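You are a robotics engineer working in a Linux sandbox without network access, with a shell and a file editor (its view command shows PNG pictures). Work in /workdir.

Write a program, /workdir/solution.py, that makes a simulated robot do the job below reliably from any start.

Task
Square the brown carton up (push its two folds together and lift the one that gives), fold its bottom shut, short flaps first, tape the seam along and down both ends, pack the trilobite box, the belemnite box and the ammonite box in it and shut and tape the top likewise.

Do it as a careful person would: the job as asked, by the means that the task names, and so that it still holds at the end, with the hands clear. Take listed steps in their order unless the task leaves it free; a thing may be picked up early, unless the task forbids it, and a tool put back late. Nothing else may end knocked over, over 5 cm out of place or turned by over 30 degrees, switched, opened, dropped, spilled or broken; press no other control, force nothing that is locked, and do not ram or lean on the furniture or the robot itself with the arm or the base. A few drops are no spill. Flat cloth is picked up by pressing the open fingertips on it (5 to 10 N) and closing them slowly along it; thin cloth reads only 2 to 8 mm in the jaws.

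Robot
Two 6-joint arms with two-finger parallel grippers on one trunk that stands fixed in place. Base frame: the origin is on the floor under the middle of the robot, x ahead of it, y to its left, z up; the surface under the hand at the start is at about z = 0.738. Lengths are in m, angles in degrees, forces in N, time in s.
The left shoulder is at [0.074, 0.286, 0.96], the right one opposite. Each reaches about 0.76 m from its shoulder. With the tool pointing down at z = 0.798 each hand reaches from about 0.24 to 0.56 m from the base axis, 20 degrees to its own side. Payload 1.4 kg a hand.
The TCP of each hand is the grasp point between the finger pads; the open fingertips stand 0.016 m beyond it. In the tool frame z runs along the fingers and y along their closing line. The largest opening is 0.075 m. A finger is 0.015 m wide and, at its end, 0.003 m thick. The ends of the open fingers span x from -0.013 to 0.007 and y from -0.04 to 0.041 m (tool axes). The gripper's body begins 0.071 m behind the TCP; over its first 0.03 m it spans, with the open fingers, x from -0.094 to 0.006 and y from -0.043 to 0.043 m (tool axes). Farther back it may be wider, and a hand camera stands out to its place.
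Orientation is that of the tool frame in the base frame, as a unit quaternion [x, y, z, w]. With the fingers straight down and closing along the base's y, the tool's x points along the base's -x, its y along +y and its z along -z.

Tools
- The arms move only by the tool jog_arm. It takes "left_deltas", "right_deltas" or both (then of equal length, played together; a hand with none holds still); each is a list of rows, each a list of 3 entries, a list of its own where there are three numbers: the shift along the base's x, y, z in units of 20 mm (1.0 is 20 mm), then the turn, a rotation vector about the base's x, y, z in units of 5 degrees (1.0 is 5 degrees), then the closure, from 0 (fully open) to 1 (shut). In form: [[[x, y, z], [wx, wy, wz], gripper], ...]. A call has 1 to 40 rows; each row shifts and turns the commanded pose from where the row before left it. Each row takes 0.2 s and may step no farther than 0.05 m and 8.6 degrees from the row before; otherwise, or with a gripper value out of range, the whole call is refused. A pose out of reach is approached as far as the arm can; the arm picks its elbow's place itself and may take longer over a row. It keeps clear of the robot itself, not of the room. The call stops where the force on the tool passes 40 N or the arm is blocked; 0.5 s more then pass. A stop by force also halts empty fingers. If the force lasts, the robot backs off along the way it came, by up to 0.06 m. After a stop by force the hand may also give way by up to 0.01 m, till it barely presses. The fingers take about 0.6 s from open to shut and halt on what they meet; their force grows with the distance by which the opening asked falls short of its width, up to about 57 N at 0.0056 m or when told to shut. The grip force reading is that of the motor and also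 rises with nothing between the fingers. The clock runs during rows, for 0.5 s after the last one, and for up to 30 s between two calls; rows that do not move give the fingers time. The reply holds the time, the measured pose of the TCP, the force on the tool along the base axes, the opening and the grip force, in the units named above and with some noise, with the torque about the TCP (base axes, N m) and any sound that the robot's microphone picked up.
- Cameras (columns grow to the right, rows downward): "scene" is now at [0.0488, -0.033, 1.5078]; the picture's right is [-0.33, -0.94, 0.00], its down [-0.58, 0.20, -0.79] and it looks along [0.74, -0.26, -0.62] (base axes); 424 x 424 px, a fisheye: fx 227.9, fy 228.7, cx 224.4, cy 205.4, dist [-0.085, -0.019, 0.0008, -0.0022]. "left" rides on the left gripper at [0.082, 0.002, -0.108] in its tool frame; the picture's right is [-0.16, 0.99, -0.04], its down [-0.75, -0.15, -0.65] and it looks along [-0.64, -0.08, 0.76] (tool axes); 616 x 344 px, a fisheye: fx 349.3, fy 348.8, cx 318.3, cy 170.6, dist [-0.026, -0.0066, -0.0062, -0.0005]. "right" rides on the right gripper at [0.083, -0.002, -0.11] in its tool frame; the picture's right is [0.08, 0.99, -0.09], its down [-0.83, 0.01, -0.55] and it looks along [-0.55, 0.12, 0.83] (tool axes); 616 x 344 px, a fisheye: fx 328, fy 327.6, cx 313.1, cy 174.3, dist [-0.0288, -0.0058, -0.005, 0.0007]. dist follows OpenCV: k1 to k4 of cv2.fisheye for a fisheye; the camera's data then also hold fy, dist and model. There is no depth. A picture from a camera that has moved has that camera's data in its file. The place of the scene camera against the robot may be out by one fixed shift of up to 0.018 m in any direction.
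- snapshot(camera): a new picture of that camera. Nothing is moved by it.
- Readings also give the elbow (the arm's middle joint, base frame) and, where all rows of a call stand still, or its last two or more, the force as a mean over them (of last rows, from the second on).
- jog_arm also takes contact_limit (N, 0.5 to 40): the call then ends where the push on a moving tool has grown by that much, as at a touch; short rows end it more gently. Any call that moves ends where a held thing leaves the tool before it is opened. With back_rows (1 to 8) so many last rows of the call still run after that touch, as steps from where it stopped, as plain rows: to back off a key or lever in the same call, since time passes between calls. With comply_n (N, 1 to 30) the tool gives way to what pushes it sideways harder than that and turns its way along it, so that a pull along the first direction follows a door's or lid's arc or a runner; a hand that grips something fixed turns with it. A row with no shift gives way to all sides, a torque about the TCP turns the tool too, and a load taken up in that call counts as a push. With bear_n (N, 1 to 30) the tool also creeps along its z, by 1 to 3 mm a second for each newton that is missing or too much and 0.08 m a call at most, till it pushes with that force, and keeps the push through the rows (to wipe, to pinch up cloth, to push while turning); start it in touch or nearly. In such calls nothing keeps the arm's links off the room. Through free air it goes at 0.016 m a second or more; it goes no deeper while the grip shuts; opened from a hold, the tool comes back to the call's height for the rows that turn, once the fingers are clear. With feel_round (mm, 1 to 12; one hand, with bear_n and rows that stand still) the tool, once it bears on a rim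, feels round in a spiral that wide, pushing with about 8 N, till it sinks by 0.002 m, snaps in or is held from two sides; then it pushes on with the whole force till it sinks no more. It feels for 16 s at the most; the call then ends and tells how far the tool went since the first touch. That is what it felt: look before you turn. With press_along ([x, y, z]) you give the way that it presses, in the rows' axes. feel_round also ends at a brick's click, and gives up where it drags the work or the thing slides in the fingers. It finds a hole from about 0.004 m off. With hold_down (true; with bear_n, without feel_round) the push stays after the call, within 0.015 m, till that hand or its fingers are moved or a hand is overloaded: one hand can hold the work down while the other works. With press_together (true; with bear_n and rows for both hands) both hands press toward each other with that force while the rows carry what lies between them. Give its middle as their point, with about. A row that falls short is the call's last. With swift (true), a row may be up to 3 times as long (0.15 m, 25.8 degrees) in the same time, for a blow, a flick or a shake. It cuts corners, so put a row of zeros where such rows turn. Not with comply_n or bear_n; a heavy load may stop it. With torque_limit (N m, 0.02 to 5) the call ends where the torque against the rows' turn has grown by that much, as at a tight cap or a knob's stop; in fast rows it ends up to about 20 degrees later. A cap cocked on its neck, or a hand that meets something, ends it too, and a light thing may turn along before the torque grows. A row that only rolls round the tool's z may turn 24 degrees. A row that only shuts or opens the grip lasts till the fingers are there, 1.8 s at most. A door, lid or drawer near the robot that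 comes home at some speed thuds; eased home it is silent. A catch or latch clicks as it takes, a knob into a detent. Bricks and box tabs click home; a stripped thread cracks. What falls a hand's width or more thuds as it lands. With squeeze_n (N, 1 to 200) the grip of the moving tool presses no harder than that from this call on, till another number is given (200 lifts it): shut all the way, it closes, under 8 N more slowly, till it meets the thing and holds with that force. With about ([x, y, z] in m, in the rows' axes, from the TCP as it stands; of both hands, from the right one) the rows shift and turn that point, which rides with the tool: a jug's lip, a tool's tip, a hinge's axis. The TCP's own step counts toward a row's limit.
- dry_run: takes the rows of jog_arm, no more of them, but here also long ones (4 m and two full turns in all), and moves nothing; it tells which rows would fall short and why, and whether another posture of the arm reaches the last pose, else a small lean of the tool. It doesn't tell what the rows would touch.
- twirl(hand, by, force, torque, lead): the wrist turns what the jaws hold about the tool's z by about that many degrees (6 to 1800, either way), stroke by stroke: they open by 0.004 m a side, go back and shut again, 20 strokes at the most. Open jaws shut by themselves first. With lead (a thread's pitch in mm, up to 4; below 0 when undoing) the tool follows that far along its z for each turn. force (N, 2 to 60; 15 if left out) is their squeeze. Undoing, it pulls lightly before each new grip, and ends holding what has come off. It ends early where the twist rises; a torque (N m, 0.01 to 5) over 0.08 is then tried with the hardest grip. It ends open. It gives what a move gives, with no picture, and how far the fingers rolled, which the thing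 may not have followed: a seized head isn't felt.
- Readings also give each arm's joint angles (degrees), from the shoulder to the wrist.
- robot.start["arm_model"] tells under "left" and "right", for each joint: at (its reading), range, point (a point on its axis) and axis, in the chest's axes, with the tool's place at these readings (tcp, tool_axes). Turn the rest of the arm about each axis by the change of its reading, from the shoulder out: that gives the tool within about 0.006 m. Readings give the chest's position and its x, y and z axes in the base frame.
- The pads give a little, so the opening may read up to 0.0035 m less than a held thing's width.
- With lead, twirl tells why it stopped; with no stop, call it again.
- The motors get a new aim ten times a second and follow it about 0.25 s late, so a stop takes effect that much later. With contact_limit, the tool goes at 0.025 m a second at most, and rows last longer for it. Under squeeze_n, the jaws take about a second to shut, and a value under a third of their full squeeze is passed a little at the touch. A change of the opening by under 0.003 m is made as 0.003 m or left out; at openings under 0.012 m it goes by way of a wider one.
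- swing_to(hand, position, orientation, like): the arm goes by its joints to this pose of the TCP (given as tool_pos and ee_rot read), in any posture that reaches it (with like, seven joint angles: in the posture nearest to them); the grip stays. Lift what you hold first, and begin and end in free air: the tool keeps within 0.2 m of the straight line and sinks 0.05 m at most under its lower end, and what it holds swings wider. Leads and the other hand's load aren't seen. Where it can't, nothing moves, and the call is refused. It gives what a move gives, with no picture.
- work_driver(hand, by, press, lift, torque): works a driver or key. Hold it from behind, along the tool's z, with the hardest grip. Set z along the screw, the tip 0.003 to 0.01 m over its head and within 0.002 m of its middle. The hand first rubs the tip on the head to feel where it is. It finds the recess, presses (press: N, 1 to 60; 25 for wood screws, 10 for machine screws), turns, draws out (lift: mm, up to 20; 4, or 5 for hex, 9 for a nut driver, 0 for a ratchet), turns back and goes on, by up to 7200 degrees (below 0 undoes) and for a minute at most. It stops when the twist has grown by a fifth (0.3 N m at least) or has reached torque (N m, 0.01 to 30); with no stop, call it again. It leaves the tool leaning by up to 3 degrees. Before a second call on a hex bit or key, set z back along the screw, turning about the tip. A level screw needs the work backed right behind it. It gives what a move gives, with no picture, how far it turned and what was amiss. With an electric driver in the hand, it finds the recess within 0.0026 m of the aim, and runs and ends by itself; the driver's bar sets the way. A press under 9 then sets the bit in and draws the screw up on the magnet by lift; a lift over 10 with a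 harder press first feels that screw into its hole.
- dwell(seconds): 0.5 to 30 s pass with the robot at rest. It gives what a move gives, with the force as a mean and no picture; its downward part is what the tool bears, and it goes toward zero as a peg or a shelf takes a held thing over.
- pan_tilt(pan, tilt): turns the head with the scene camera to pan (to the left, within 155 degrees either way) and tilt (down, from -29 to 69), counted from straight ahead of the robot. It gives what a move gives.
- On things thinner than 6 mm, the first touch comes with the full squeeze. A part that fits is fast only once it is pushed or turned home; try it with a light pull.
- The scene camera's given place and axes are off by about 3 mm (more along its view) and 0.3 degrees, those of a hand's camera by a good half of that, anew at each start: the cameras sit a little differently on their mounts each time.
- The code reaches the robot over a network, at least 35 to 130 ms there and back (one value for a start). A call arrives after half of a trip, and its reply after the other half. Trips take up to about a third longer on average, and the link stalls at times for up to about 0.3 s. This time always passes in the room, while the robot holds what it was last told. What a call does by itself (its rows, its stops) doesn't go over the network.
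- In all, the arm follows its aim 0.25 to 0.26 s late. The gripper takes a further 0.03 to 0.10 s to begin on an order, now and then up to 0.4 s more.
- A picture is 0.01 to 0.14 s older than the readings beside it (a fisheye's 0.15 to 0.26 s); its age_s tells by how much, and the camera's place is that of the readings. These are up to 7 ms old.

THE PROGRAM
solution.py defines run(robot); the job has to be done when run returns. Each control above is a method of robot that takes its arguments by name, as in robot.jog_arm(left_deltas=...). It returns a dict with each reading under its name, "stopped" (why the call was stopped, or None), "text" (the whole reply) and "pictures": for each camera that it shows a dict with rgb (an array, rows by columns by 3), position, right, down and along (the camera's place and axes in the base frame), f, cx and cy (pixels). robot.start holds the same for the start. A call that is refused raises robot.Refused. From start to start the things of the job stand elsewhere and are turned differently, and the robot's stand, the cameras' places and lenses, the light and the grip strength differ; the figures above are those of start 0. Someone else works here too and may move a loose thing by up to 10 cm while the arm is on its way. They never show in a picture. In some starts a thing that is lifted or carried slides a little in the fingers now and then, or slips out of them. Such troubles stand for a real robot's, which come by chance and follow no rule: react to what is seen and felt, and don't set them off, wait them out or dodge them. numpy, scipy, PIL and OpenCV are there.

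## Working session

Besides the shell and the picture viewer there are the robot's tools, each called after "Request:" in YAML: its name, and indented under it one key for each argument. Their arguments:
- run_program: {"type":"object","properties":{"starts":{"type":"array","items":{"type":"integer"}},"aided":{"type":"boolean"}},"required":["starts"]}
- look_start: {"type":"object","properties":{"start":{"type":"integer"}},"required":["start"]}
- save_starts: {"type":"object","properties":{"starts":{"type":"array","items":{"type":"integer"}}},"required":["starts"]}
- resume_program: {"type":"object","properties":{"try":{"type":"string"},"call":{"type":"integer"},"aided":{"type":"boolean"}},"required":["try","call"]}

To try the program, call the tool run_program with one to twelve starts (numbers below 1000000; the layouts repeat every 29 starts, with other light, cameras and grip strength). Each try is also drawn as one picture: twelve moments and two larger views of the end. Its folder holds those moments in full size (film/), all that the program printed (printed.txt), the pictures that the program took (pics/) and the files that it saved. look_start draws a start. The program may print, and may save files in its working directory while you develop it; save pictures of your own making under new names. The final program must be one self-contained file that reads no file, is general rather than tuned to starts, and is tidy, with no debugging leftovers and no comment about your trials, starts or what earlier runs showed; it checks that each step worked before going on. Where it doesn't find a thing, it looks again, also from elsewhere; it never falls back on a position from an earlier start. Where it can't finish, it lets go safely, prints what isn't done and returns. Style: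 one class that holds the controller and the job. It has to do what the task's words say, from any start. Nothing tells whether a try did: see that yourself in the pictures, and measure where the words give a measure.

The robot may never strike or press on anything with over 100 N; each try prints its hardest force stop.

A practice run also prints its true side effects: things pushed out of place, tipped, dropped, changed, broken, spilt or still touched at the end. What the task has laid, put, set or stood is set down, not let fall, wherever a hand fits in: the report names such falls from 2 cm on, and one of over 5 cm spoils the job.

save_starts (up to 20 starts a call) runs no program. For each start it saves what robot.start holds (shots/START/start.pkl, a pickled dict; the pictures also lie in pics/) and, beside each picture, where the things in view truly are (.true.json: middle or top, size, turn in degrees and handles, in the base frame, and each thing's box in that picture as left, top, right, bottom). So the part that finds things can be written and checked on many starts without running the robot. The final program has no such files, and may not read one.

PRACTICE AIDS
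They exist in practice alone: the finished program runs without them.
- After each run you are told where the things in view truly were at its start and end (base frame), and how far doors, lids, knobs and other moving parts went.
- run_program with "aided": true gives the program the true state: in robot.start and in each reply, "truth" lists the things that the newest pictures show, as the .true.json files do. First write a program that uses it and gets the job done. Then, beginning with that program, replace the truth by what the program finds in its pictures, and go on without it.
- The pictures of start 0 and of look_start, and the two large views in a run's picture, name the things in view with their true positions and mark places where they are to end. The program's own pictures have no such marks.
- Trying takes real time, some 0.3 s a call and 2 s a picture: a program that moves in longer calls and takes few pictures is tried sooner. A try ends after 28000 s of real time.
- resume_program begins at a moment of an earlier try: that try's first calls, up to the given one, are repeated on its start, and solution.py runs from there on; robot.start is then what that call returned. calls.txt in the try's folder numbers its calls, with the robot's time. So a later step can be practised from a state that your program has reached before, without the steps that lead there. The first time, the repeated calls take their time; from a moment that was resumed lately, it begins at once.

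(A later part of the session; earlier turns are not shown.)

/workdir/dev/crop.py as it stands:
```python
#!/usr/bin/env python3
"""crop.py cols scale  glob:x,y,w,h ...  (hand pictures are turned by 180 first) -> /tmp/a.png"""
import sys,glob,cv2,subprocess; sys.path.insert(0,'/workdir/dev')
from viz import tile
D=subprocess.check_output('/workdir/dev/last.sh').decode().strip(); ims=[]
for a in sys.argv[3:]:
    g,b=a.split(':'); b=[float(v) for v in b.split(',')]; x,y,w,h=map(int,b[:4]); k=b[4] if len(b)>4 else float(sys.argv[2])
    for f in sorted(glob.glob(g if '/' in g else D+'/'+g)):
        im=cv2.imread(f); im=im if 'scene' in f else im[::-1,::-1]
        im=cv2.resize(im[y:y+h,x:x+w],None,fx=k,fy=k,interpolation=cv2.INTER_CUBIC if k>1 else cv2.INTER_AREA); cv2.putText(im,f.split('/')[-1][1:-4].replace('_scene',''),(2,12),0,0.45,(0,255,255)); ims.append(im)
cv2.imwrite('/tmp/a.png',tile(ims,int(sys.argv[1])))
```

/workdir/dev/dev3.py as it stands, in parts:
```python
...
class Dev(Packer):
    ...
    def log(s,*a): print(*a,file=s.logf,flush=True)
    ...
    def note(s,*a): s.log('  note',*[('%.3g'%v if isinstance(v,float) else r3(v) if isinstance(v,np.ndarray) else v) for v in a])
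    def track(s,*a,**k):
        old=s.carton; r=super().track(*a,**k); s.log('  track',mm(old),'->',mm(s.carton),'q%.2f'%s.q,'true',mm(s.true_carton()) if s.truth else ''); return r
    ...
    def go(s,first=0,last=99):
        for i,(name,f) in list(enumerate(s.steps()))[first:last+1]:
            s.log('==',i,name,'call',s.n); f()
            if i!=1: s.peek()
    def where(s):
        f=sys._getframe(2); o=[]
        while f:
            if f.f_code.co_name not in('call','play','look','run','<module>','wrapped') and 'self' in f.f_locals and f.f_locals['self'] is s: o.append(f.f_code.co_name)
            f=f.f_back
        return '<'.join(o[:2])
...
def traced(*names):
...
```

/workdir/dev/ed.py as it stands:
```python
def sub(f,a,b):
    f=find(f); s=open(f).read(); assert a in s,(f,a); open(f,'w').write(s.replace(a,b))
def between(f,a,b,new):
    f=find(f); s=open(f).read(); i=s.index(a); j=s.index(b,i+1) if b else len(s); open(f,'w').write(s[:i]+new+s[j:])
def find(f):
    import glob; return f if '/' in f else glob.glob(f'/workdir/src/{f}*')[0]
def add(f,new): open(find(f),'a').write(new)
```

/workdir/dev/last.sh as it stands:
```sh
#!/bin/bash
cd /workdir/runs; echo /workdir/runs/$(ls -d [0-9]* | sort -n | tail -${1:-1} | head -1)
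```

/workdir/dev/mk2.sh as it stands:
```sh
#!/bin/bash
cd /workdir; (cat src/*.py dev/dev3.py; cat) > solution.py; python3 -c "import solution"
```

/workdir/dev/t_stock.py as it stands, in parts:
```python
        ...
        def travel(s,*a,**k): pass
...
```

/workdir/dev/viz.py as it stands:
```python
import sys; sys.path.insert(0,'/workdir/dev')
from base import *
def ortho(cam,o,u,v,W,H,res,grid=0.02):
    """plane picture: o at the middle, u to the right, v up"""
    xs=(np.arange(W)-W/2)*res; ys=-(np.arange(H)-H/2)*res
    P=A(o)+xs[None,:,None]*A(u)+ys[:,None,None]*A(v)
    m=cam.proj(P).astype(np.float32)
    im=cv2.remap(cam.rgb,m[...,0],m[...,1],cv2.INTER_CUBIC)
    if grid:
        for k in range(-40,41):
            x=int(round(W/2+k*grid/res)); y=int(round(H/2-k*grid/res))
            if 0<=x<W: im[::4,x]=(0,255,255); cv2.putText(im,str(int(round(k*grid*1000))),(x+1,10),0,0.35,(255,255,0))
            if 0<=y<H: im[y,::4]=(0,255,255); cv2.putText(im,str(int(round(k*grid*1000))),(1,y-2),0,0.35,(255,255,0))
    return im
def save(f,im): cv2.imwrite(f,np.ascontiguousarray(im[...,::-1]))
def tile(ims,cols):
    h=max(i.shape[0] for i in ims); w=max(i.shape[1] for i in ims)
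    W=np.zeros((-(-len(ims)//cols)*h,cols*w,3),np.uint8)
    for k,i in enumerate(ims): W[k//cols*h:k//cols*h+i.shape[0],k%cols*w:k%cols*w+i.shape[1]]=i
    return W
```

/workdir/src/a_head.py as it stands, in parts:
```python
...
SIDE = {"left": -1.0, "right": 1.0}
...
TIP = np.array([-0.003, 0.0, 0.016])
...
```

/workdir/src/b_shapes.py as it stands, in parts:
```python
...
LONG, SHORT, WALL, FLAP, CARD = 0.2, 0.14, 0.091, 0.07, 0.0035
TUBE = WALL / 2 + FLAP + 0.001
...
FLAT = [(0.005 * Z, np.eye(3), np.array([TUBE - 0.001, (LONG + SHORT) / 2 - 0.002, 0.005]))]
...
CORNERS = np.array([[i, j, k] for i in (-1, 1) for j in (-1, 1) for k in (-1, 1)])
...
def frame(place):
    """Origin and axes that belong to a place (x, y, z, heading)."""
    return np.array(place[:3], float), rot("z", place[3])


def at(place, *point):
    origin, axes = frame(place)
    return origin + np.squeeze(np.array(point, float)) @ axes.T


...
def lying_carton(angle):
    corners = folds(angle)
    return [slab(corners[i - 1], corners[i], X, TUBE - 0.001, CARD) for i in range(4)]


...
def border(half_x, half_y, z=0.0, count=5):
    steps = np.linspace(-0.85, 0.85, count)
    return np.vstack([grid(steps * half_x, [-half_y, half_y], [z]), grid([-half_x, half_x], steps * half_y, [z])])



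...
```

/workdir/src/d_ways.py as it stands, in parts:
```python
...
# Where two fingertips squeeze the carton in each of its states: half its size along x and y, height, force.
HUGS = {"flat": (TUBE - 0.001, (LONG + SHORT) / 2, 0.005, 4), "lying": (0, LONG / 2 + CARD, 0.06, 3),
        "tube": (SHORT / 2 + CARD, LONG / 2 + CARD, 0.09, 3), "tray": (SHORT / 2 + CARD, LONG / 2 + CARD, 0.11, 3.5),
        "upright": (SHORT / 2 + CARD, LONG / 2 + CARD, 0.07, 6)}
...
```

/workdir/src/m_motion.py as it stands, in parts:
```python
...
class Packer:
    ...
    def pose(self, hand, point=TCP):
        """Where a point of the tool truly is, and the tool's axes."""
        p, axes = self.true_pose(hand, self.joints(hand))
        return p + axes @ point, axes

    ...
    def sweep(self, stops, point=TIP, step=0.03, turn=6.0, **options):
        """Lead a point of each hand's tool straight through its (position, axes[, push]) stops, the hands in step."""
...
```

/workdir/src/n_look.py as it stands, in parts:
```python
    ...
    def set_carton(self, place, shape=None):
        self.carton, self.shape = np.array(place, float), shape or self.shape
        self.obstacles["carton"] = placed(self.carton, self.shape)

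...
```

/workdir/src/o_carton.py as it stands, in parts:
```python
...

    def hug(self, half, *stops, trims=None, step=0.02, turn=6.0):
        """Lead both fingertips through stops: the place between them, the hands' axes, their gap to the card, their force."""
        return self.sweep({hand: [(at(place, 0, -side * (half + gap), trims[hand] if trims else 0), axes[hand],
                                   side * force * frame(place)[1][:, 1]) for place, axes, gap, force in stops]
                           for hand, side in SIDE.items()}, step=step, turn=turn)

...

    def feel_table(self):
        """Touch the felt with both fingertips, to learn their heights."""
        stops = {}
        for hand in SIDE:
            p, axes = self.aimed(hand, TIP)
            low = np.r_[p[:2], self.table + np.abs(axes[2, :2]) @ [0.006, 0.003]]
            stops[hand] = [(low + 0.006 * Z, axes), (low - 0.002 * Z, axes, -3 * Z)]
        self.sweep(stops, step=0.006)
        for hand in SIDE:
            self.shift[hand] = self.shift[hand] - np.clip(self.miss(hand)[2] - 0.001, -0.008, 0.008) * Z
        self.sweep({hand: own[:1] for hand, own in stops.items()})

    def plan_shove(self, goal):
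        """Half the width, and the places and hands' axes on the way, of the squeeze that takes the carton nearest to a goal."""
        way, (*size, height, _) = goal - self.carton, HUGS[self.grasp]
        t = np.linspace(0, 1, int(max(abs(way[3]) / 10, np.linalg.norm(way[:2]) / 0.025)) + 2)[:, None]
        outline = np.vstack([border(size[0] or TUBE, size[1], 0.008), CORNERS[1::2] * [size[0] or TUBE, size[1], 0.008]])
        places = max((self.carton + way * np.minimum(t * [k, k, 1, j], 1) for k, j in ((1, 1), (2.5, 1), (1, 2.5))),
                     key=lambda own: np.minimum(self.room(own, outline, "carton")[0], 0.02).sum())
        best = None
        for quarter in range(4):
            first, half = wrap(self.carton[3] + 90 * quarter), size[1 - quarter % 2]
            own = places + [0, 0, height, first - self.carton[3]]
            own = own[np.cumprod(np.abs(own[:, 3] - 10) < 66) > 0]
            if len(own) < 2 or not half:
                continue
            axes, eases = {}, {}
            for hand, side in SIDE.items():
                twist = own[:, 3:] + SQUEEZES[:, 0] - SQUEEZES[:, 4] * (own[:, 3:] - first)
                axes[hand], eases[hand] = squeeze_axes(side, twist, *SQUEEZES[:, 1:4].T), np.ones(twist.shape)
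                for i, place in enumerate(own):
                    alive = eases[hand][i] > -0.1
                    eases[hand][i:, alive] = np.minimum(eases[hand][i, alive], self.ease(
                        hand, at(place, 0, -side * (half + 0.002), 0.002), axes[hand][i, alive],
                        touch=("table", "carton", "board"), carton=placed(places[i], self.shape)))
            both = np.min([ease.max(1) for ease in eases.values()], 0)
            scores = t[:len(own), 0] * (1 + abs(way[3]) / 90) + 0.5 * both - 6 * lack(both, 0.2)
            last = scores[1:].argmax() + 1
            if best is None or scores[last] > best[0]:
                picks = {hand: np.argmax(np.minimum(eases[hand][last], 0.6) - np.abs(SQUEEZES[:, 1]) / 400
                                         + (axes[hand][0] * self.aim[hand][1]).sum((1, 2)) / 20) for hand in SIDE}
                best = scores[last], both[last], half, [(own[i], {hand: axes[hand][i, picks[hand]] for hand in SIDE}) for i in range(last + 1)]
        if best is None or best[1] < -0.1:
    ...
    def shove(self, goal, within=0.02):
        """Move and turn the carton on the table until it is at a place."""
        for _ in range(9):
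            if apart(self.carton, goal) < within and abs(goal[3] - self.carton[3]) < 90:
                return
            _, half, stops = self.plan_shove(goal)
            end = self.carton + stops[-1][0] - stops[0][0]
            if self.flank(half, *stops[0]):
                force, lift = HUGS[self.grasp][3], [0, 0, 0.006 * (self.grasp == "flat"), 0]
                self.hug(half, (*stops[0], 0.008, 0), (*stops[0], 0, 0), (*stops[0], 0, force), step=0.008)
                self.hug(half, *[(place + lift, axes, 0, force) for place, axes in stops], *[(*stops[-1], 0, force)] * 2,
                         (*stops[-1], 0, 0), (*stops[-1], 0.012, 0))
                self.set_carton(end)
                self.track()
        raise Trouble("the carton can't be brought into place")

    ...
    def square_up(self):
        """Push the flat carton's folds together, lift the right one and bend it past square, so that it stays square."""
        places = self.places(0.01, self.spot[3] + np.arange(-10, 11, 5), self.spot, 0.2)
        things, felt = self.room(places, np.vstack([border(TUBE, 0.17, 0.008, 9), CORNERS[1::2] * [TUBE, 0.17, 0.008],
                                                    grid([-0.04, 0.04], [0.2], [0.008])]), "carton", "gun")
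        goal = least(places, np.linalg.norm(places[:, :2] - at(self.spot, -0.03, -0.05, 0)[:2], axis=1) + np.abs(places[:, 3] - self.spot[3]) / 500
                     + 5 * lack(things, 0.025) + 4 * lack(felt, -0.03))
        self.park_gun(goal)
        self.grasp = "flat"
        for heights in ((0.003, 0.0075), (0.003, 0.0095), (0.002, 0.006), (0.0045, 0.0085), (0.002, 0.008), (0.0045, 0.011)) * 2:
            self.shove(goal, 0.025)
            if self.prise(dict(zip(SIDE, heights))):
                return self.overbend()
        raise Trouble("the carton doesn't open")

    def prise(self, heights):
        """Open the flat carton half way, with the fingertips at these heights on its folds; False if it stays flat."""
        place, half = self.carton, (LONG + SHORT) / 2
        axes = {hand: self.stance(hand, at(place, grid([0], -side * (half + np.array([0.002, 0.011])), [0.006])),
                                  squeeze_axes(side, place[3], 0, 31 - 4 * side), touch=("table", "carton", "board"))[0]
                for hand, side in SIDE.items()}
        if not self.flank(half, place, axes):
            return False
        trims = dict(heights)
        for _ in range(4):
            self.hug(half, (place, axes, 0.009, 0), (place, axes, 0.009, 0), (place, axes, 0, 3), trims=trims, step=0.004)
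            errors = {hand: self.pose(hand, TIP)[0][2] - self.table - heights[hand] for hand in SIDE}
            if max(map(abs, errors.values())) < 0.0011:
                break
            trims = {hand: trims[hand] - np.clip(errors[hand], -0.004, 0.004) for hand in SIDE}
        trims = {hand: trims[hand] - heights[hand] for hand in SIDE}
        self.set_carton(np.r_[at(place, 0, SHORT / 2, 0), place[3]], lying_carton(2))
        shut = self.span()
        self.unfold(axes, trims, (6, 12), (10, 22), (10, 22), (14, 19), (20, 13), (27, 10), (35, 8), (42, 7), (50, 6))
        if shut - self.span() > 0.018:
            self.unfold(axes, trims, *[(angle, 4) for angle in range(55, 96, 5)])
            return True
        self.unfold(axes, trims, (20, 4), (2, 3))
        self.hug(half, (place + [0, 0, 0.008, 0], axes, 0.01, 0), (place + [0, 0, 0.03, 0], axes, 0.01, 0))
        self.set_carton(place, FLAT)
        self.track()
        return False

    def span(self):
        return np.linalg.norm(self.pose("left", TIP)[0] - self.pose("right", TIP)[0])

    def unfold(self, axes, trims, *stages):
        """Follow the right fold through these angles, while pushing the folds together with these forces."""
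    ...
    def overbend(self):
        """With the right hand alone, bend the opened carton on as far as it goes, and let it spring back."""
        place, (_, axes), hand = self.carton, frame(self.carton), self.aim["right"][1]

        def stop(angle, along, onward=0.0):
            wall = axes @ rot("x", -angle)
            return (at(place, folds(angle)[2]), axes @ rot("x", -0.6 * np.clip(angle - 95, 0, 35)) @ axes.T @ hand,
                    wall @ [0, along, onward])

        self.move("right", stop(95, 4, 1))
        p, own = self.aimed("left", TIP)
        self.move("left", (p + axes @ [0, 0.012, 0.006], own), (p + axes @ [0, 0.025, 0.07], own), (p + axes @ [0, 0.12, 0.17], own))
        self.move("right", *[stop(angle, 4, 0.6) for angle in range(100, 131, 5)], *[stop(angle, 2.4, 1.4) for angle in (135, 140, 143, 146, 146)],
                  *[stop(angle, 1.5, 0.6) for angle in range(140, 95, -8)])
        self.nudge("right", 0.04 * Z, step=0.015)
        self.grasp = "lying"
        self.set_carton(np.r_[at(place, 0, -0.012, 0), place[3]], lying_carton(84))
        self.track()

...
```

Request:
resume_program:
  try: "050_start17"
  call: 37
  aided: true

```text
start 17: the program ran to its end; ended at 114 s after 25 calls; force stops 0; side effects: none; picture: runs/051_start17/film.png
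truly, at the start (base frame, m): brown carton middle [0.4, -0.171, 0.749], turned -100.0 degrees; trilobite box middle [0.297, 0.035, 0.773], turned 91.0 degrees; brown carton inside top [0.361, -0.163, 0.821], turned -100.0 degrees; belemnite box middle [0.461, 0.043, 0.773], turned -99.0 degrees; ammonite box middle [0.377, 0.035, 0.773], turned 169.0 degrees; brown carton front bottom flap middle [0.32, -0.156, 0.749], turned to 0.0 degrees (shut 90.0, open 0.0); brown carton left bottom flap middle [0.329, -0.127, 0.755], turned to 0.0 degrees (shut 90.0, open 0.0); brown carton back bottom flap middle [0.295, -0.294, 0.758], turned to 0.0 degrees (shut 90.0, open 0.0); brown carton left wall middle [0.405, -0.141, 0.755], turned to 2.0 degrees (shut 90.0, open 0.0); brown carton back wall middle [0.375, -0.308, 0.758], turned to 178.0 degrees (shut 90.0, open 0.0); brown carton front top flap middle [0.48, -0.185, 0.749], turned to 0.0 degrees (shut 90.0, open 0.0); brown carton left top flap middle [0.481, -0.155, 0.755], turned to 0.0 degrees (shut 90.0, open 0.0); brown carton back top flap middle [0.455, -0.323, 0.758], turned to 0.0 degrees (shut 90.0, open 0.0); loan board middle [0.377, 0.035, 0.753], turned 90.0 degrees; carton leaflet middle [0.721, -0.25, 0.88], turned -82.0 degrees; red tape gun middle [0.407, -0.552, 0.776], turned -6.0 degrees
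truly, at the end (base frame, m): brown carton middle [0.328, -0.13, 0.749], turned -88.0 degrees; trilobite box middle [0.297, 0.035, 0.773], turned 91.0 degrees; brown carton inside top [0.288, -0.131, 0.821], turned -88.0 degrees; belemnite box middle [0.461, 0.043, 0.773], turned -99.0 degrees; ammonite box middle [0.377, 0.035, 0.773], turned 169.0 degrees; brown carton back wall middle [0.332, -0.269, 0.758], turned to 178.0 degrees (shut 90.0, open 0.0); brown carton left wall middle [0.327, -0.1, 0.755], turned to 2.0 degrees (shut 90.0, open 0.0); brown carton back bottom flap middle [0.25, -0.272, 0.758], turned to 0.0 degrees (shut 90.0, open 0.0); brown carton left bottom flap middle [0.249, -0.102, 0.755], turned to -0.0 degrees (shut 90.0, open 0.0); brown carton back top flap middle [0.413, -0.267, 0.758], turned to 0.0 degrees (shut 90.0, open 0.0); brown carton left top flap middle [0.404, -0.097, 0.755], turned to 0.0 degrees (shut 90.0, open 0.0); brown carton front bottom flap middle [0.246, -0.132, 0.749], turned to 0.0 degrees (shut 90.0, open 0.0); brown carton front top flap middle [0.409, -0.127, 0.749], turned to 0.0 degrees (shut 90.0, open 0.0); loan board middle [0.377, 0.035, 0.753], turned 90.0 degrees; red tape gun middle [0.441, -0.618, 0.776], turned 21.0 degrees; carton leaflet middle [0.721, -0.25, 0.88], turned -82.0 degrees
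truly, parts that move: brown carton front bottom flap turns from 90 (shut) to 0 (open) degrees: 0 at the start, 0 to 0 on the way, 0 at the end; brown carton left bottom flap turns from 90 (shut) to 0 (open) degrees: 0 at the start, 0 to 0 on the way, -0 at the end; brown carton back bottom flap turns from 90 (shut) to 0 (open) degrees: 0 at the start, 0 to 0 on the way, 0 at the end; brown carton left wall turns from 90 (shut) to 0 (open) degrees: 2 at the start, 2 to 2.1 on the way, 2 at the end; brown carton back wall turns from 90 (shut) to 0 (open) degrees: 178 at the start, 178 to 178 on the way, 178 at the end; brown carton front top flap turns from 90 (shut) to 0 (open) degrees: 0 at the start, 0 to 0 on the way, 0 at the end; brown carton left top flap turns from 90 (shut) to 0 (open) degrees: 0 at the start, 0 to 0 on the way, 0 at the end; brown carton back top flap turns from 90 (shut) to 0 (open) degrees: 0 at the start, 0 to 0 on the way, 0 at the end
```

```bash
cd /workdir && dev/lg; sed -E 's/ [a-z_]*[lr]:(tri|bel|amm|gun)-[0-9]+//g' /tmp/p1.txt
```

```text
38 t79 travel l [397,-95,753] e[-16,18,-26] w0 | r [373,-318,782] e[-2,1,0] w0  NEAR {'l:MARGIN': -11} C=[386,-239,754,-10,0]
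39 t80 sweep l [402,-103,753] e[-11,9,-1] w0 | r [373,-319,760] e[-2,0,2] w0  NEAR {'l:MARGIN': -7}
40 t82 sweep l [391,-117,751] e[-22,46,-3] w0 | r [372,-363,760] e[-3,6,2] w0  NEAR {'l:MARGIN': -14} C=[382,-252,754,-9,0]
41 t84 sweep l [379,-114,755] e[-34,48,-25] w0 | r [377,-363,782] e[2,6,-1] w0  NEAR {'l:MARGIN': -14} C=[370,-251,754,-9,0]
  # 42 scene track  C=[365,-251,754,-9,0]
  track [389,-290,746,-10] -> [383,-257,746,-8] q0.98 true [365,-251,754,-9,0]
43 t86 travel l [368,-104,755] e[-33,22,-24] w0 | r [371,-329,780] e[0,6,-3] w0  NEAR {'l:MARGIN': -14} C=[358,-244,754,-8,0]
44 t87 sweep l [368,-105,752] e[-35,23,-2] w0 | r [370,-332,760] e[-1,4,2] w0  NEAR {'l:MARGIN': -11}
45 t90 sweep l [332,-121,754] e[-15,11,0] w0 | r [407,-333,760] e[0,0,3] w0  NEAR {'l:MARGIN': -10} C=[360,-256,754,9,0]
46 t91 sweep l [346,-130,774] e[-1,2,-6] w0 | r [406,-332,781] e[0,2,-2] w0 
  # 47 scene track 
  track [383,-257,746,17] -> [361,-260,746,9] q0.98 true [360,-256,754,9,0]
48 t92 travel l [336,-132,772] e[-4,0,-7] w0 | r [372,-337,781] e[-3,2,-2] w0 
49 t94 sweep l [339,-132,753] e[-1,0,-1] w0 | r [373,-339,760] e[-2,0,2] w0 
50 t96 sweep l [387,-131,753] e[6,1,-1] w0 | r [414,-337,759] e[-1,2,2] w0  C=[399,-257,754,8,0]
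51 t98 sweep l [376,-131,772] e[-4,1,-7] w0 | r [415,-337,781] e[1,2,-1] w0  C=[400,-257,754,8,0]
  # 52 scene track 
  track [401,-260,746,9] -> [402,-260,746,8] q0.98 true [400,-257,754,8,0]
53 t99 travel l [385,-131,782] e[0,0,3] w0 | r [411,-337,780] e[-2,3,-2] w0 
54 t101 sweep l [386,-128,751] e[1,3,-3] w0 | r [411,-338,758] e[-2,1,1] w0  C=[399,-257,754,8,0]
55 t103 sweep l [409,-120,749] e[-31,16,-5] w0 | r [392,-340,760] e[14,-3,3] w0  NEAR {'l:MARGIN': -14} C=[402,-254,754,-5,0]
56 t105 sweep l [380,-100,754] e[-60,36,-25] w0 | r [378,-333,782] e[0,3,0] w0  NEAR {'l:MARGIN': -14} C=[364,-228,754,-9,0]
  # 57 scene track 
  track [402,-260,746,-17] -> [365,-232,746,-9] q0.98 true [364,-228,754,-9,0]
58 t108 travel l [381,-105,774] e[-4,-1,-5] w0 | r [350,-309,780] e[-2,2,-2] w0  NEAR {'l:MARGIN': -10} C=[364,-229,754,-9,0]
59 t109 sweep l [383,-103,754] e[-2,1,0] w0 | r [350,-310,760] e[-2,1,3] w0  C=[364,-229,754,-9,1]
60 t112 sweep l [321,-73,755] e[-1,-1,0] w0 | r [330,-281,762] e[4,1,5] w0  C=[330,-200,754,2,0]
61 t114 sweep l [321,-71,777] e[-2,1,-2] w0 | r [328,-281,783] e[1,1,0] w0 
  # 62 scene track 
  track [325,-202,746,1] -> [334,-199,746,4] q0.98 true [330,-200,754,2,0]
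0 [470,-340] t222+2 sh3 R0 2stancr-1.43 taping the bottom: the carton is out of reach
1 [420,-120] t651+22 sh7 R1 packl:MAR-14 
2 [440,-120] t654+26 sh7 R1 9boxr-0.10 
3 [470,-200] t658+19 sh7 R1 5shove0.12 9boxl-0.39 hugr:MAR-14 flankr:MAR-14 packl:MAR-14 
4 [470,-210] t690+24 sh8 R2 9boxl-0.39 take_gur:MAR-14 mover:MAR-14 pick_upr:MAR-14 put_gunr:MAR-14 packl:MAR-14 movel:MAR-12 restl:MAR-9 hugr:MAR-14 flankr:MAR-14 let_gor:MAR-14 
5 [390,-200] t639+23 sh7 R1 9boxr-0.04 
6 [390,-260] t653+9 sh8 R0 9boxr-0.04 hugr:sta-7 
7 [450,-160] t631+17 sh7 R1 9boxr-0.16 take_bor:car-19 packr:MAR-7 
8 [440,-120] t659+21 sh7 R1 9boxr-0.10 
9 [430,-200] t665+23 sh7 R2 9boxr-0.09 packr:MAR-8 
10 [470,-210] t657+23 sh7 R1 7boxlR0.07 9boxl-0.39 packl:MAR-14 movel:MAR-14 restl:MAR-11 
11 [440,-120] t627+17 sh7 R0 9boxr-0.15 
12 [470,-280] t729+16 sh12 R2 9boxr-0.66 take_gur:MAR-14 packr:MAR-17 packr:car-17 mover:MAR-14 reach_fr:MAR-8 
13 [440,-120] t665+31 sh7 R2 9boxlR-0.20 9boxr-0.06 packr:MAR-13 
15 [450,-270] t228+2 sh3 R0 taping the bottom: the carton is out of reach
```

```bash
cd /workdir
cat > /tmp/e.py <<'E'
from ed import *
sub('d_','HUGS = {"flat": (TUBE - 0.001, (LONG + SHORT) / 2, 0.005, 4)','HUGS = {"flat": (0.095, 0.14, 0.011, 4)')
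between('o_','    def hug(','    def feel_table','''    def contact(self, hand, place, half, gap=0.0):
        """Where a fingertip is at this gap from the card, and the way it presses."""
        way = -Z if self.grasp == "flat" else SIDE[hand] * frame(place)[1][:, 1]
        return at(place, -SIDE[hand] * half * Y) - gap * way, way

    def hug(self, half, *stops, trims=None, step=0.02, turn=6.0):
        """Lead both fingertips through stops: the place between them, the hands' axes, their gap to the card, their force."""
        paths = {hand: [] for hand in SIDE}
        for place, axes, gap, force in stops:
            for hand, path in paths.items():
                p, way = self.contact(hand, place, half, gap)
                path.append((p + (trims[hand] * Z if trims else 0), axes[hand], force * way))
        return self.sweep(paths, step=step, turn=turn)

    def flank(self, half, place, axes, gap=0.022):
        """Bring the shut fingertips near the card; False if the carton isn't where it was."""
        self.closure = {hand: 1.0 for hand in SIDE}
        self.travel({hand: (self.contact(hand, place, half, gap)[0], axes[hand]) for hand in SIDE})
        return self.track() < 0.6 * gap

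''')
sub('o_','''        outline = np.vstack([border(size[0] or TUBE, size[1], 0.008), CORNERS[1::2] * [size[0] or TUBE, size[1], 0.008]])
''','''        x, y, _ = np.abs([centre + (CORNERS * half) @ own.T for centre, own, half in self.shape]).max((0, 1))
        outline = np.vstack([border(x, y, 0.008), CORNERS[1::2] * [x, y, 0.008]])
''')
sub('o_','''hand, at(place, 0, -side * (half + 0.002), 0.002), axes[hand][i, alive],
                        touch=("table", "carton", "board"), carton=''','''hand, self.contact(hand, place, half, 0.003)[0], axes[hand][i, alive], carton=''')
between('o_','                force, lift = HUGS','                self.set_carton(end)','''                force = HUGS[self.grasp][3]
                self.hug(half, (*stops[0], 0.008, 0), (*stops[0], 0, 0), (*stops[0], 0, force), step=0.008)
                self.hug(half, *[(*stop, 0, force) for stop in stops + stops[-1:] * 2], (*stops[-1], 0, 0), (*stops[-1], 0.015, 0))
''')
between('o_','        self.grasp = "flat"\n','            if self.prise','''        for heights in ((0.002, 0.007), (0.002, 0.0055), (0.001, 0.0085), (0.003, 0.007), (0.001, 0.004), (0.003, 0.01)) * 2:
            self.grasp = "flat"
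            self.shove(goal, 0.025)
            self.grasp = "lying"
''')
sub('o_','''        self.grasp = "lying"
        self.set_carton(np.r_[at(place, 0, -0.012''','''        self.set_carton(np.r_[at(place, 0, -0.012''')
between('o_','        if not self.flank(half, place, axes):\n            return False\n        trims','    def span','''        if not self.flank(half, place + [0, 0, 0.025, 0], axes, 0.011):
            return False
        self.feel_table()
        trims = dict(heights)
        for _ in range(4):
            self.hug(half, (place, axes, 0.009, 0), (place, axes, 0.009, 0), (place, axes, 0, 3), trims=trims, step=0.004)
            errors = {hand: self.pose(hand, TIP)[0][2] - self.table - heights[hand] for hand in SIDE}
            shut = self.span()
            self.note(shut, *errors.values())
            if shut < 2 * half - 0.012 or max(map(abs, errors.values())) < 0.0011:
                break
            trims = {hand: trims[hand] - np.clip(errors[hand], -0.004, 0.004) for hand in SIDE}
        if shut > 2 * half - 0.012:
            trims = {"left": trims["left"] - 0.003, "right": trims["right"] - 0.008}
            self.set_carton(np.r_[at(place, 0, SHORT / 2, 0), place[3]], lying_carton(2))
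            self.unfold(axes, trims, (6, 12), (10, 22), (10, 22), (14, 19), (20, 13), (27, 10), (35, 8), (42, 7), (50, 6))
            self.note(shut - self.span())
            if shut - self.span() > 0.018:
                self.unfold(axes, trims, *[(angle, 4) for angle in range(55, 96, 5)])
                return True
            self.unfold(axes, trims, (20, 4), (2, 3))
        self.hug(half, (place + [0, 0, 0.012, 0], axes, 0.01, 0), (place + [0, 0, 0.03, 0], axes, 0.01, 0))
        self.set_carton(place, FLAT)
        self.track()
        return False

''')
E
dev/py /tmp/e.py; dev/mk2.sh <<'E'
traced('plan_fold','plan_box','choose_spot','lay_strip','prise')
def run(robot):
    Dev(robot,'050',23).go(1,4)
E
cat > dev/lg <<'E'
#!/bin/bash
cd $(/workdir/dev/last.sh ${2:-1}); sed -E 's/ q\[[^]]*\]//g; s/ w0//g; s/sweep<//; s/ +/ /g' log.txt | grep -E "${1:-.}" | cut -c1-200; tail -n 2 printed.txt | cut -c1-300
E
sed -i "s/if f.f_code.co_name not in('call',/if f.f_code.co_name not in('sweep','move','nudge','<lambda>','<listcomp>','call',/" dev/dev3.py; dev/re
```

```text
(no output)
```

Request:
resume_program:
  try: "050_start17"
  call: 23
  aided: true

```text
start 17: the program ran to its end; ended at 275 s after 124 calls; force stops 0; side effects: none; picture: runs/052_start17/film.png
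truly, at the start (base frame, m): brown carton middle [0.4, -0.171, 0.749], turned -100.0 degrees; trilobite box middle [0.297, 0.035, 0.773], turned 91.0 degrees; brown carton inside top [0.361, -0.163, 0.821], turned -100.0 degrees; belemnite box middle [0.461, 0.043, 0.773], turned -99.0 degrees; ammonite box middle [0.377, 0.035, 0.773], turned 169.0 degrees; brown carton front bottom flap middle [0.32, -0.156, 0.749], turned to 0.0 degrees (shut 90.0, open 0.0); brown carton left bottom flap middle [0.329, -0.127, 0.755], turned to 0.0 degrees (shut 90.0, open 0.0); brown carton back bottom flap middle [0.295, -0.294, 0.758], turned to 0.0 degrees (shut 90.0, open 0.0); brown carton left wall middle [0.405, -0.141, 0.755], turned to 2.0 degrees (shut 90.0, open 0.0); brown carton back wall middle [0.375, -0.308, 0.758], turned to 178.0 degrees (shut 90.0, open 0.0); brown carton front top flap middle [0.48, -0.185, 0.749], turned to 0.0 degrees (shut 90.0, open 0.0); brown carton left top flap middle [0.481, -0.155, 0.755], turned to 0.0 degrees (shut 90.0, open 0.0); brown carton back top flap middle [0.455, -0.323, 0.758], turned to 0.0 degrees (shut 90.0, open 0.0); loan board middle [0.377, 0.035, 0.753], turned 90.0 degrees; carton leaflet middle [0.721, -0.25, 0.88], turned -82.0 degrees; red tape gun middle [0.407, -0.552, 0.776], turned -6.0 degrees
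truly, at the end (base frame, m): brown carton middle [0.491, -0.147, 0.749], turned -90.0 degrees; trilobite box middle [0.297, 0.035, 0.773], turned 91.0 degrees; brown carton inside top [0.452, -0.146, 0.821], turned -90.0 degrees; belemnite box middle [0.461, 0.043, 0.773], turned -99.0 degrees; ammonite box middle [0.377, 0.035, 0.773], turned 169.0 degrees; brown carton right bottom flap middle [0.413, -0.292, 0.804], turned to -0.0 degrees (shut 90.0, open 0.0); brown carton back bottom flap middle [0.409, -0.234, 0.861], turned to 1.5 degrees (shut 90.0, open 0.0); brown carton right wall middle [0.49, -0.292, 0.804], turned to 50.8 degrees (shut 90.0, open 0.0); brown carton back wall middle [0.491, -0.235, 0.861], turned to 129.2 degrees (shut 90.0, open 0.0); red tape gun middle [0.444, -0.617, 0.776], turned 20.0 degrees; brown carton right top flap middle [0.568, -0.293, 0.804], turned to -0.0 degrees (shut 90.0, open 0.0); brown carton back top flap middle [0.572, -0.236, 0.861], turned to 0.1 degrees (shut 90.0, open 0.0); loan board middle [0.377, 0.035, 0.753], turned 90.0 degrees; brown carton front bottom flap middle [0.41, -0.146, 0.749], turned to 0.1 degrees (shut 90.0, open 0.0); brown carton left bottom flap middle [0.414, -0.089, 0.806], turned to 1.5 degrees (shut 90.0, open 0.0)
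truly, parts that move: brown carton front bottom flap turns from 90 (shut) to 0 (open) degrees: 0 at the start, 0 to 0.1 on the way, 0.1 at the end; brown carton left bottom flap turns from 90 (shut) to 0 (open) degrees: 0 at the start, 0 to 2 on the way, 1.5 at the end; brown carton back bottom flap turns from 90 (shut) to 0 (open) degrees: 0 at the start, 0 to 3.7 on the way, 1.5 at the end; brown carton left wall turns from 90 (shut) to 0 (open) degrees: 2 at the start, 2 to 100.9 on the way, 50.8 at the end; brown carton back wall turns from 90 (shut) to 0 (open) degrees: 178 at the start, 79.1 to 178 on the way, 129.2 at the end; brown carton front top flap turns from 90 (shut) to 0 (open) degrees: 0 at the start, 0 to 0.2 on the way, 0.2 at the end; brown carton left top flap turns from 90 (shut) to 0 (open) degrees: 0 at the start, 0 to 5 on the way, 1.2 at the end; brown carton back top flap turns from 90 (shut) to 0 (open) degrees: 0 at the start, 0 to 0.1 on the way, 0.1 at the end
```

```bash
cd /workdir && dev/lg | tail -n +15
```

```text
35 t72 put_gun<park_gun r [390,-661,847] e[1,-4,1] w66 
36 t77 travel<flank l [409,-103,779] e[-6,0,-1] | r [362,-378,777] e[-2,0,-2] 
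 # 37 scene track<flank 
 track [389,-240,746,-10] -> [390,-243,746,-10] q0.98 true [388,-240,754,-10,0]
38 t78 hug<shove l [409,-103,758] e[-6,0,1] | r [361,-378,760] e[-3,0,2] C=[388,-240,755,-10,2]
39 t81 hug<shove l [395,-122,770] e[-3,-1,-3] | r [420,-396,772] e[-2,3,-1] C=[401,-254,754,5,0]
 # 40 scene track<shove 
 track [410,-260,746,5] -> [404,-255,746,5] q0.98 true [401,-254,754,5,0]
41 t84 travel<flank l [386,-71,765] e[-3,4,-7] | r [419,-437,771] e[-1,-2,0] 
 # 42 scene track<flank 
 track [404,-255,746,5] -> [403,-256,746,5] q0.99 true [401,-254,754,5,0]
43 t86 feel_table<prise l [385,-68,746] e[-3,7,-1] | r [418,-439,747] e[-1,-3,2] 
44 t86 feel_table<prise l [387,-71,751] e[-1,4,-4] | r [418,-436,750] e[-2,0,-4] 
45 t88 hug<prise l [389,-87,751] e[-1,-1,2] | r [414,-424,751] e[-5,1,-3] C=[401,-253,754,4,0]
 note 0.338 0.00221 -0.00288
46 t90 hug<prise l [387,-87,750] e[-2,-1,3] | r [415,-424,756] e[-3,0,-1] C=[401,-252,754,4,0]
 note 0.339 0.0011 0.00238
47 t92 hug<prise l [387,-87,750] e[-2,-2,5] | r [416,-424,753] e[-3,0,-1] C=[401,-253,754,4,0]
 note 0.338 0.00134 -0.000556
48 t94 hug<prise l [388,-87,750] e[-1,-1,6] | r [413,-424,752] e[-5,0,-2] C=[400,-253,754,4,0]
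 note 0.339 0.00105 -0.00133
49 t99 unfold<prise l [388,-86,749] e[-1,-1,6] | r [421,-404,854] e[6,-29,-4] C=[404,-244,806,5,18]
 note 0.00307
50 t100 unfold<prise l [388,-86,749] e[-1,0,6] | r [410,-425,754] e[-9,-1,-2] C=[398,-253,756,4,1]
51 t102 hug<prise l [390,-74,772] e[1,2,-5] | r [417,-437,773] e[-3,-3,-4] C=[401,-253,754,5,0]
 # 52 scene track<prise 
 track [404,-255,746,5] -> [404,-255,746,5] q0.99 true [401,-253,754,5,0]
! prise False 
53 t103 travel<flank l [389,-72,768] e[1,3,-3] | r [418,-438,772] e[-1,-3,0] 
 # 54 scene track<flank 
 track [404,-255,746,5] -> [404,-255,746,5] q0.99 true [401,-253,754,5,0]
55 t105 feel_table<prise l [387,-69,748] e[-1,6,1] | r [418,-439,746] e[-2,-4,0] 
56 t106 feel_table<prise l [391,-73,753] e[3,2,-2] | r [420,-438,753] e[1,-2,-1] 
57 t108 hug<prise l [387,-86,751] e[-2,-1,3] | r [412,-423,750] e[-6,1,-2] C=[404,-252,754,4,0]
 note 0.338 0.00293 -0.00168
58 t110 hug<prise l [387,-87,750] e[-2,-1,4] | r [414,-425,753] e[-5,0,-1] C=[403,-253,754,4,0]
 note 0.339 0.00115 0.000807
59 t112 hug<prise l [388,-88,749] e[-1,-2,5] | r [413,-425,751] e[-5,0,-2] C=[403,-254,754,4,0]
 note 0.338 0.000871 -0.000852
60 t116 unfold<prise l [388,-87,750] e[-1,-1,5] | r [423,-405,851] e[9,-30,-5] C=[407,-244,805,6,17]
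 note 0.00264
61 t118 unfold<prise l [387,-86,749] e[-1,0,4] | r [410,-425,752] e[-9,-1,-1] C=[400,-254,755,4,1]
62 t119 hug<prise l [390,-74,774] e[2,1,-2] | r [418,-437,772] e[-2,-3,-5] C=[403,-252,754,5,0]
 # 63 scene track<prise 
 track [404,-255,746,5] -> [405,-255,746,5] q0.99 true [403,-252,754,5,0]
! prise False 
64 t120 travel<flank l [391,-75,773] e[2,1,2] | r [422,-440,773] e[0,-4,1] 
 # 65 scene track<flank 
 track [405,-255,746,5] -> [405,-255,746,5] q0.99 true [403,-252,754,5,0]
66 t122 feel_table<prise l [387,-69,748] e[-1,6,1] | r [421,-440,747] e[-1,-4,1] 
67 t123 feel_table<prise l [387,-71,749] e[-2,4,-5] | r [422,-438,753] e[-1,-3,-1] 
68 t125 hug<prise l [387,-86,750] e[-2,0,2] | r [415,-423,753] e[-6,1,-2] C=[402,-252,754,5,0]
 note 0.338 0.00224 -0.00173
69 t127 hug<prise l [388,-88,750] e[-2,-2,5] | r [418,-425,758] e[-3,-1,1] C=[403,-254,754,5,0]
 note 0.339 0.00228 0.00311
70 t129 hug<prise l [388,-88,750] e[-2,-2,7] | r [417,-426,754] e[-4,-1,1] C=[404,-254,754,5,0]
 note 0.339 0.00229 -0.000833
71 t131 hug<prise l [389,-89,749] e[-1,-3,9] | r [418,-427,753] e[-3,-2,-1] C=[403,-256,754,5,0]
 note 0.339 0.00202 -0.00187
72 t135 unfold<prise l [391,-90,749] e[2,-4,10] | r [427,-409,853] e[11,-34,-6] C=[406,-248,804,7,17]
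 note 0.00214
73 t137 unfold<prise l [392,-89,749] e[3,-3,10] | r [417,-429,757] e[-4,-4,0] C=[402,-256,756,5,1]
74 t138 hug<prise l [391,-74,774] e[2,3,-2] | r [424,-440,773] e[2,-5,-3] C=[405,-256,754,6,0]
 # 75 scene track<prise 
 track [405,-255,746,5] -> [408,-259,746,6] q0.99 true [405,-256,754,6,0]
! prise False 
76 t139 travel<flank l [385,-79,772] e[-2,0,0] | r [428,-443,772] e[0,-4,1] 
 # 77 scene track<flank 
 track [408,-259,746,6] -> [408,-259,746,6] q0.99 true [405,-256,754,6,0]
78 t141 feel_table<prise l [383,-76,748] e[-4,4,1] | r [427,-444,747] e[-1,-5,1] 
79 t142 feel_table<prise l [385,-80,751] e[-2,-1,-4] | r [427,-441,750] e[-1,-2,-4] 
80 t144 hug<prise l [388,-92,751] e[-1,-1,2] | r [423,-428,751] e[-4,0,-2] C=[405,-258,754,6,0]
 note 0.339 0.00192 -0.00206
81 t146 hug<prise l [386,-90,750] e[-2,0,2] | r [423,-427,754] e[-4,1,-1] C=[406,-256,754,6,0]
 note 0.339 0.000249 0.000798
82 t150 unfold<prise l [386,-91,749] e[-3,0,1] | r [422,-378,858] e[1,1,0] C=[404,-232,805,7,0] lw=50
 note 0.0293
83 t152 unfold<prise l [387,-90,749] e[-2,1,1] | r [406,-278,892] e[-3,-1,1] C=[396,-184,822,5,1] lw=96 ltf=5
! prise True 
84 t154 overbend<square_up r [407,-281,889] e[-3,-4,-1] 
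85 t156 overbend<square_up l [380,31,917] e[4,2,-1] C=[396,-184,820,5,0] lw=95 ltf=1
86 t160 overbend<square_up r [409,-273,882] e[1,-8,-5] C=[396,-178,820,5,0] lw=101
87 t162 overbend<square_up r [413,-269,928] e[5,-4,0] C=[398,-200,820,5,0] lw=79
 # 88 scene track<overbend 
 track [401,-202,746,6] -> [400,-193,746,6] q0.98 true [398,-200,820,5,0]
 # 89 scene C=[398,-201,820,5,0] lw=78
== 3 turning its bottom up call 89
 note left 1
 note right 1
90 t166 travel<flank l [349,-77,815] e[-3,2,-5] | r [415,-347,880] e[37,-18,60] C=[400,-215,815,5,0] lw=66
 # 91 scene track<flank C=[399,-202,814,4,0] lw=64
 track [400,-193,746,6] -> [398,-204,746,6] q0.96 true [399,-202,814,4,0]
92 t168 hug<turn_over l [355,-100,822] e[0,1,2] | r [372,-308,818] e[-3,-1,-2] C=[400,-197,814,4,0] lw=65
93 t174 hug<turn_over l [430,-115,944] e[-1,-8,8] | r [443,-299,942] e[-6,14,6] C=[392,-188,817,3,0] lw=71
 # 94 scene turn_over<stand_on_top 
95 t177 hug<turn_over l [431,-80,895] e[2,2,-7] | r [452,-340,902] e[1,-2,0] 
 # 96 scene track<turn_over 
 track [440,-210,746,5] -> [355,-168,746,1] q0.98 true [392,-188,817,3,0]
 # 97 scene 
== 4 folding the bottom call 97
98 t180 travel<flank l [347,-40,829] e[-6,3,-7] | r [356,-296,836] e[-1,-2,0] C=[388,-180,818,1,0] lw=72
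 # 99 scene track<flank 
 track [355,-168,746,1] -> [356,-162,746,-8] q0.95 true [388,-180,818,1,0]
100 t182 travel<flank l [374,-35,834] e[1,4,-3] | r [340,-289,837] e[1,-3,0] C=[384,-176,818,-1,0]
 # 101 scene track<flank 
 track [356,-162,746,-8] -> [354,-162,746,-10] q0.95 true [384,-176,818,-1,0]
102 t183 hug<shove l [369,-61,838] e[-1,-1,2] | r [339,-267,836] e[-3,-2,-1] C=[388,-157,818,-3,0] lw=73
103 t187 hug<shove l [429,-88,828] e[-1,4,-9] | r [453,-331,836] e[2,-3,0] C=[464,-194,816,15,0] lw=69
 # 104 scene track<shove 
 track [440,-210,746,5] -> [418,-185,746,12] q0.94 true [464,-194,816,15,0]
105 t189 travel<flank l [391,-60,832] e[-1,2,-4] | r [444,-308,837] e[1,-1,1] C=[462,-186,818,14,0] lw=72
 # 106 scene track<flank 
 track [418,-185,746,12] -> [417,-175,746,12] q0.95 true [462,-186,818,14,0]
107 t190 hug<shove l [397,-86,841] e[0,-2,5] | r [435,-288,832] e[-4,-2,-4] C=[459,-170,818,12,0] lbf=2 lw=74
108 t193 hug<shove l [430,-87,826] e[0,5,-11] | r [454,-332,838] e[3,-4,2] C=[480,-198,818,8,0] lw=73
 # 109 scene track<shove 
 track [440,-210,746,5] -> [436,-186,746,8] q0.96 true [480,-198,818,8,0]
110 t197 travel<rest l [281,459,989] e[0,4,-1] 
! plan_fold (0.758 right z[-0.04,0.41,-0.91]x[-0.25,0.88,0.4] [-25,0,1] [0,0,0]) 
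111 t203 travel<reach_flap r [412,-58,997] e[-3,-2,-3] NEAR {'r:carton': -33} C=[478,-176,819,5,0] lw=76
 # 112 scene track<reach_flap 
 track [436,-186,746,8] -> [434,-162,746,6] q0.93 true [478,-176,819,5,0]
! plan_fold (0.615 right z[-0.04,0.41,-0.91]x[-0.25,0.88,0.4] [-25,0,1] [0,0,0]) 
113 t204 travel<reach_flap r [418,-33,999] e[0,-1,-1] 
 # 114 scene track<reach_flap 
 track [434,-162,746,6] -> [434,-162,746,6] q0.94 true [478,-176,819,5,0]
115 t205 reach_flap<crease_short r [423,-59,982] e[-1,-2,-1] 
116 t208 crease_short<fold_flaps r [425,-135,918] e[-5,-11,-20] 
117 t210 crease_short<fold_flaps r [419,-122,886] e[-8,-10,-6] C=[478,-174,820,5,0] bbf=3 lw=78
118 t212 crease_short<fold_flaps r [434,-114,1008] e[6,-2,0] bbf=2
! plan_fold (0.546 right z[0.48,-0.43,-0.77]x[-0.81,-0.55,-0.2] [-10,9,-3] [0,0,0]) 
119 t217 travel<reach_flap r [449,-287,991] e[-2,-1,-3] 
 # 120 scene track<reach_flap 
 track [434,-162,746,6] -> [434,-163,746,6] q0.95 true [478,-174,820,5,0]
121 t218 reach_flap<crease_short r [445,-270,981] e[0,-2,-2] 
122 t221 crease_short<fold_flaps r [428,-200,920] e[-10,0,-18] 
123 t223 crease_short<fold_flaps r [439,-223,888] e[-12,-13,-4] C=[478,-182,817,5,0] bbf=3 lw=71
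124 t225 crease_short<fold_flaps r [453,-211,1008] e[1,0,-1] C=[480,-181,817,5,0] bbf=2
 # 125 scene track<fold_flaps 
 track [434,-163,746,6] -> [437,-165,746,6] q0.98 true [480,-181,817,5,0]
126 t231 travel<fold_flaps r [418,-105,1000] e[1,-4,-1] 
127 t234 fold_flaps r [411,-129,882] e[-8,-11,-12] bbf=4
 # 128 scene fold_flaps 
! plan_fold (1 left z[0.45,-0.78,-0.44]x[-0.78,-0.58,0.23] [-10,9,-3] [0,80,0]) 
129 t238 travel<reach_flap l [504,-98,1005] e[-6,1,-5] C=[480,-180,817,5,0]
130 t239 reach_flap<crease_long l [497,-79,983] e[-6,-2,-3] 
131 t241 crease_long<fold_flaps l [414,-55,865] e[-43,27,-101] 
132 t243 crease_long<fold_flaps r [420,-112,999] e[2,-1,1] bbf=1
133 t247 travel<rest r [282,-456,992] e[1,-1,2] 
134 t249 crease_long<fold_flaps l [403,-63,848] e[-24,22,-68] 
135 t252 crease_long<fold_flaps l [460,-80,1020] e[5,3,6] 
! plan_fold (0.976 left z[0.61,-0.56,-0.56]x[0.69,0.72,0.04] [-10,-9,-3] [0,40,0]) 
136 t259 travel<reach_flap l [373,-142,1001] e[-3,2,-4] 
 # 137 scene track<reach_flap 
 track [437,-165,746,6] -> [456,-194,746,0] q0.72 true [480,-180,817,5,0]
! plan_fold (0.987 left z[0.61,-0.56,-0.56]x[0.69,0.72,0.04] [-10,-9,-3] [0,40,0]) 
138 t260 travel<reach_flap l [399,-163,1004] e[-1,1,-2] 
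 # 139 scene track<reach_flap 
 track [456,-194,746,0] -> [440,-182,746,6] q0.76 true [480,-180,817,5,0]
! plan_fold (0.976 left z[0.61,-0.56,-0.56]x[0.69,0.72,0.04] [-10,-9,-3] [0,40,0]) 
140 t262 travel<reach_flap l [378,-163,1000] e[-2,-3,-6] 
 # 141 scene track<reach_flap 
 track [440,-182,746,6] -> [440,-183,746,4] q0.33 true [480,-180,817,5,0]
142 t263 reach_flap<crease_long l [359,-146,984] e[-2,3,-3] 
143 t265 crease_long<fold_flaps l [381,-110,881] e[-26,36,-84] C=[489,-186,812,0,0] lw=60
144 t267 crease_long<fold_flaps l [413,-114,847] e[-24,29,-69] C=[490,-194,802,-1,0] bbf=2 lw=46
145 t270 crease_long<fold_flaps l [411,-148,1019] e[1,-3,5] C=[491,-191,805,0,0] lw=51
146 t275 travel<rest l [324,350,990] e[-2,3,0] 
 # 147 scene 
```

```bash
cd /workdir && grep -E '^(87|90|92|93) ' runs/052*/log.txt | cut -c1-260; dev/crop.py 3 2.2 'v089*:130,130,190,190' 'v091*:130,130,190,190' 'v094*:130,130,190,190'
```

```text
87 t162 overbend<square_up r [413,-269,928] e[5,-4,0] w0 q[-6,28,80,74,65,-12]  C=[398,-200,820,5,0] lw=79
90 t166 travel<flank l [349,-77,815] e[-3,2,-5] w0 q[46,30,134,-43,80,23] | r [415,-347,880] e[37,-18,60] w0 q[-38,20,132,6,10,-53]  C=[400,-215,815,5,0] lw=66
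92 t168 hug<turn_over l [355,-100,822] e[0,1,2] w0 q[47,32,130,-42,81,24] | r [372,-308,818] e[-3,-1,-2] w0 q[-33,21,142,0,22,-44]  C=[400,-197,814,4,0] lw=65
93 t174 hug<turn_over l [430,-115,944] e[-1,-8,8] w0 q[34,36,80,22,54,36] | r [443,-299,942] e[-6,14,6] w0 q[-20,27,86,65,40,-27]  C=[392,-188,817,3,0] lw=71
```

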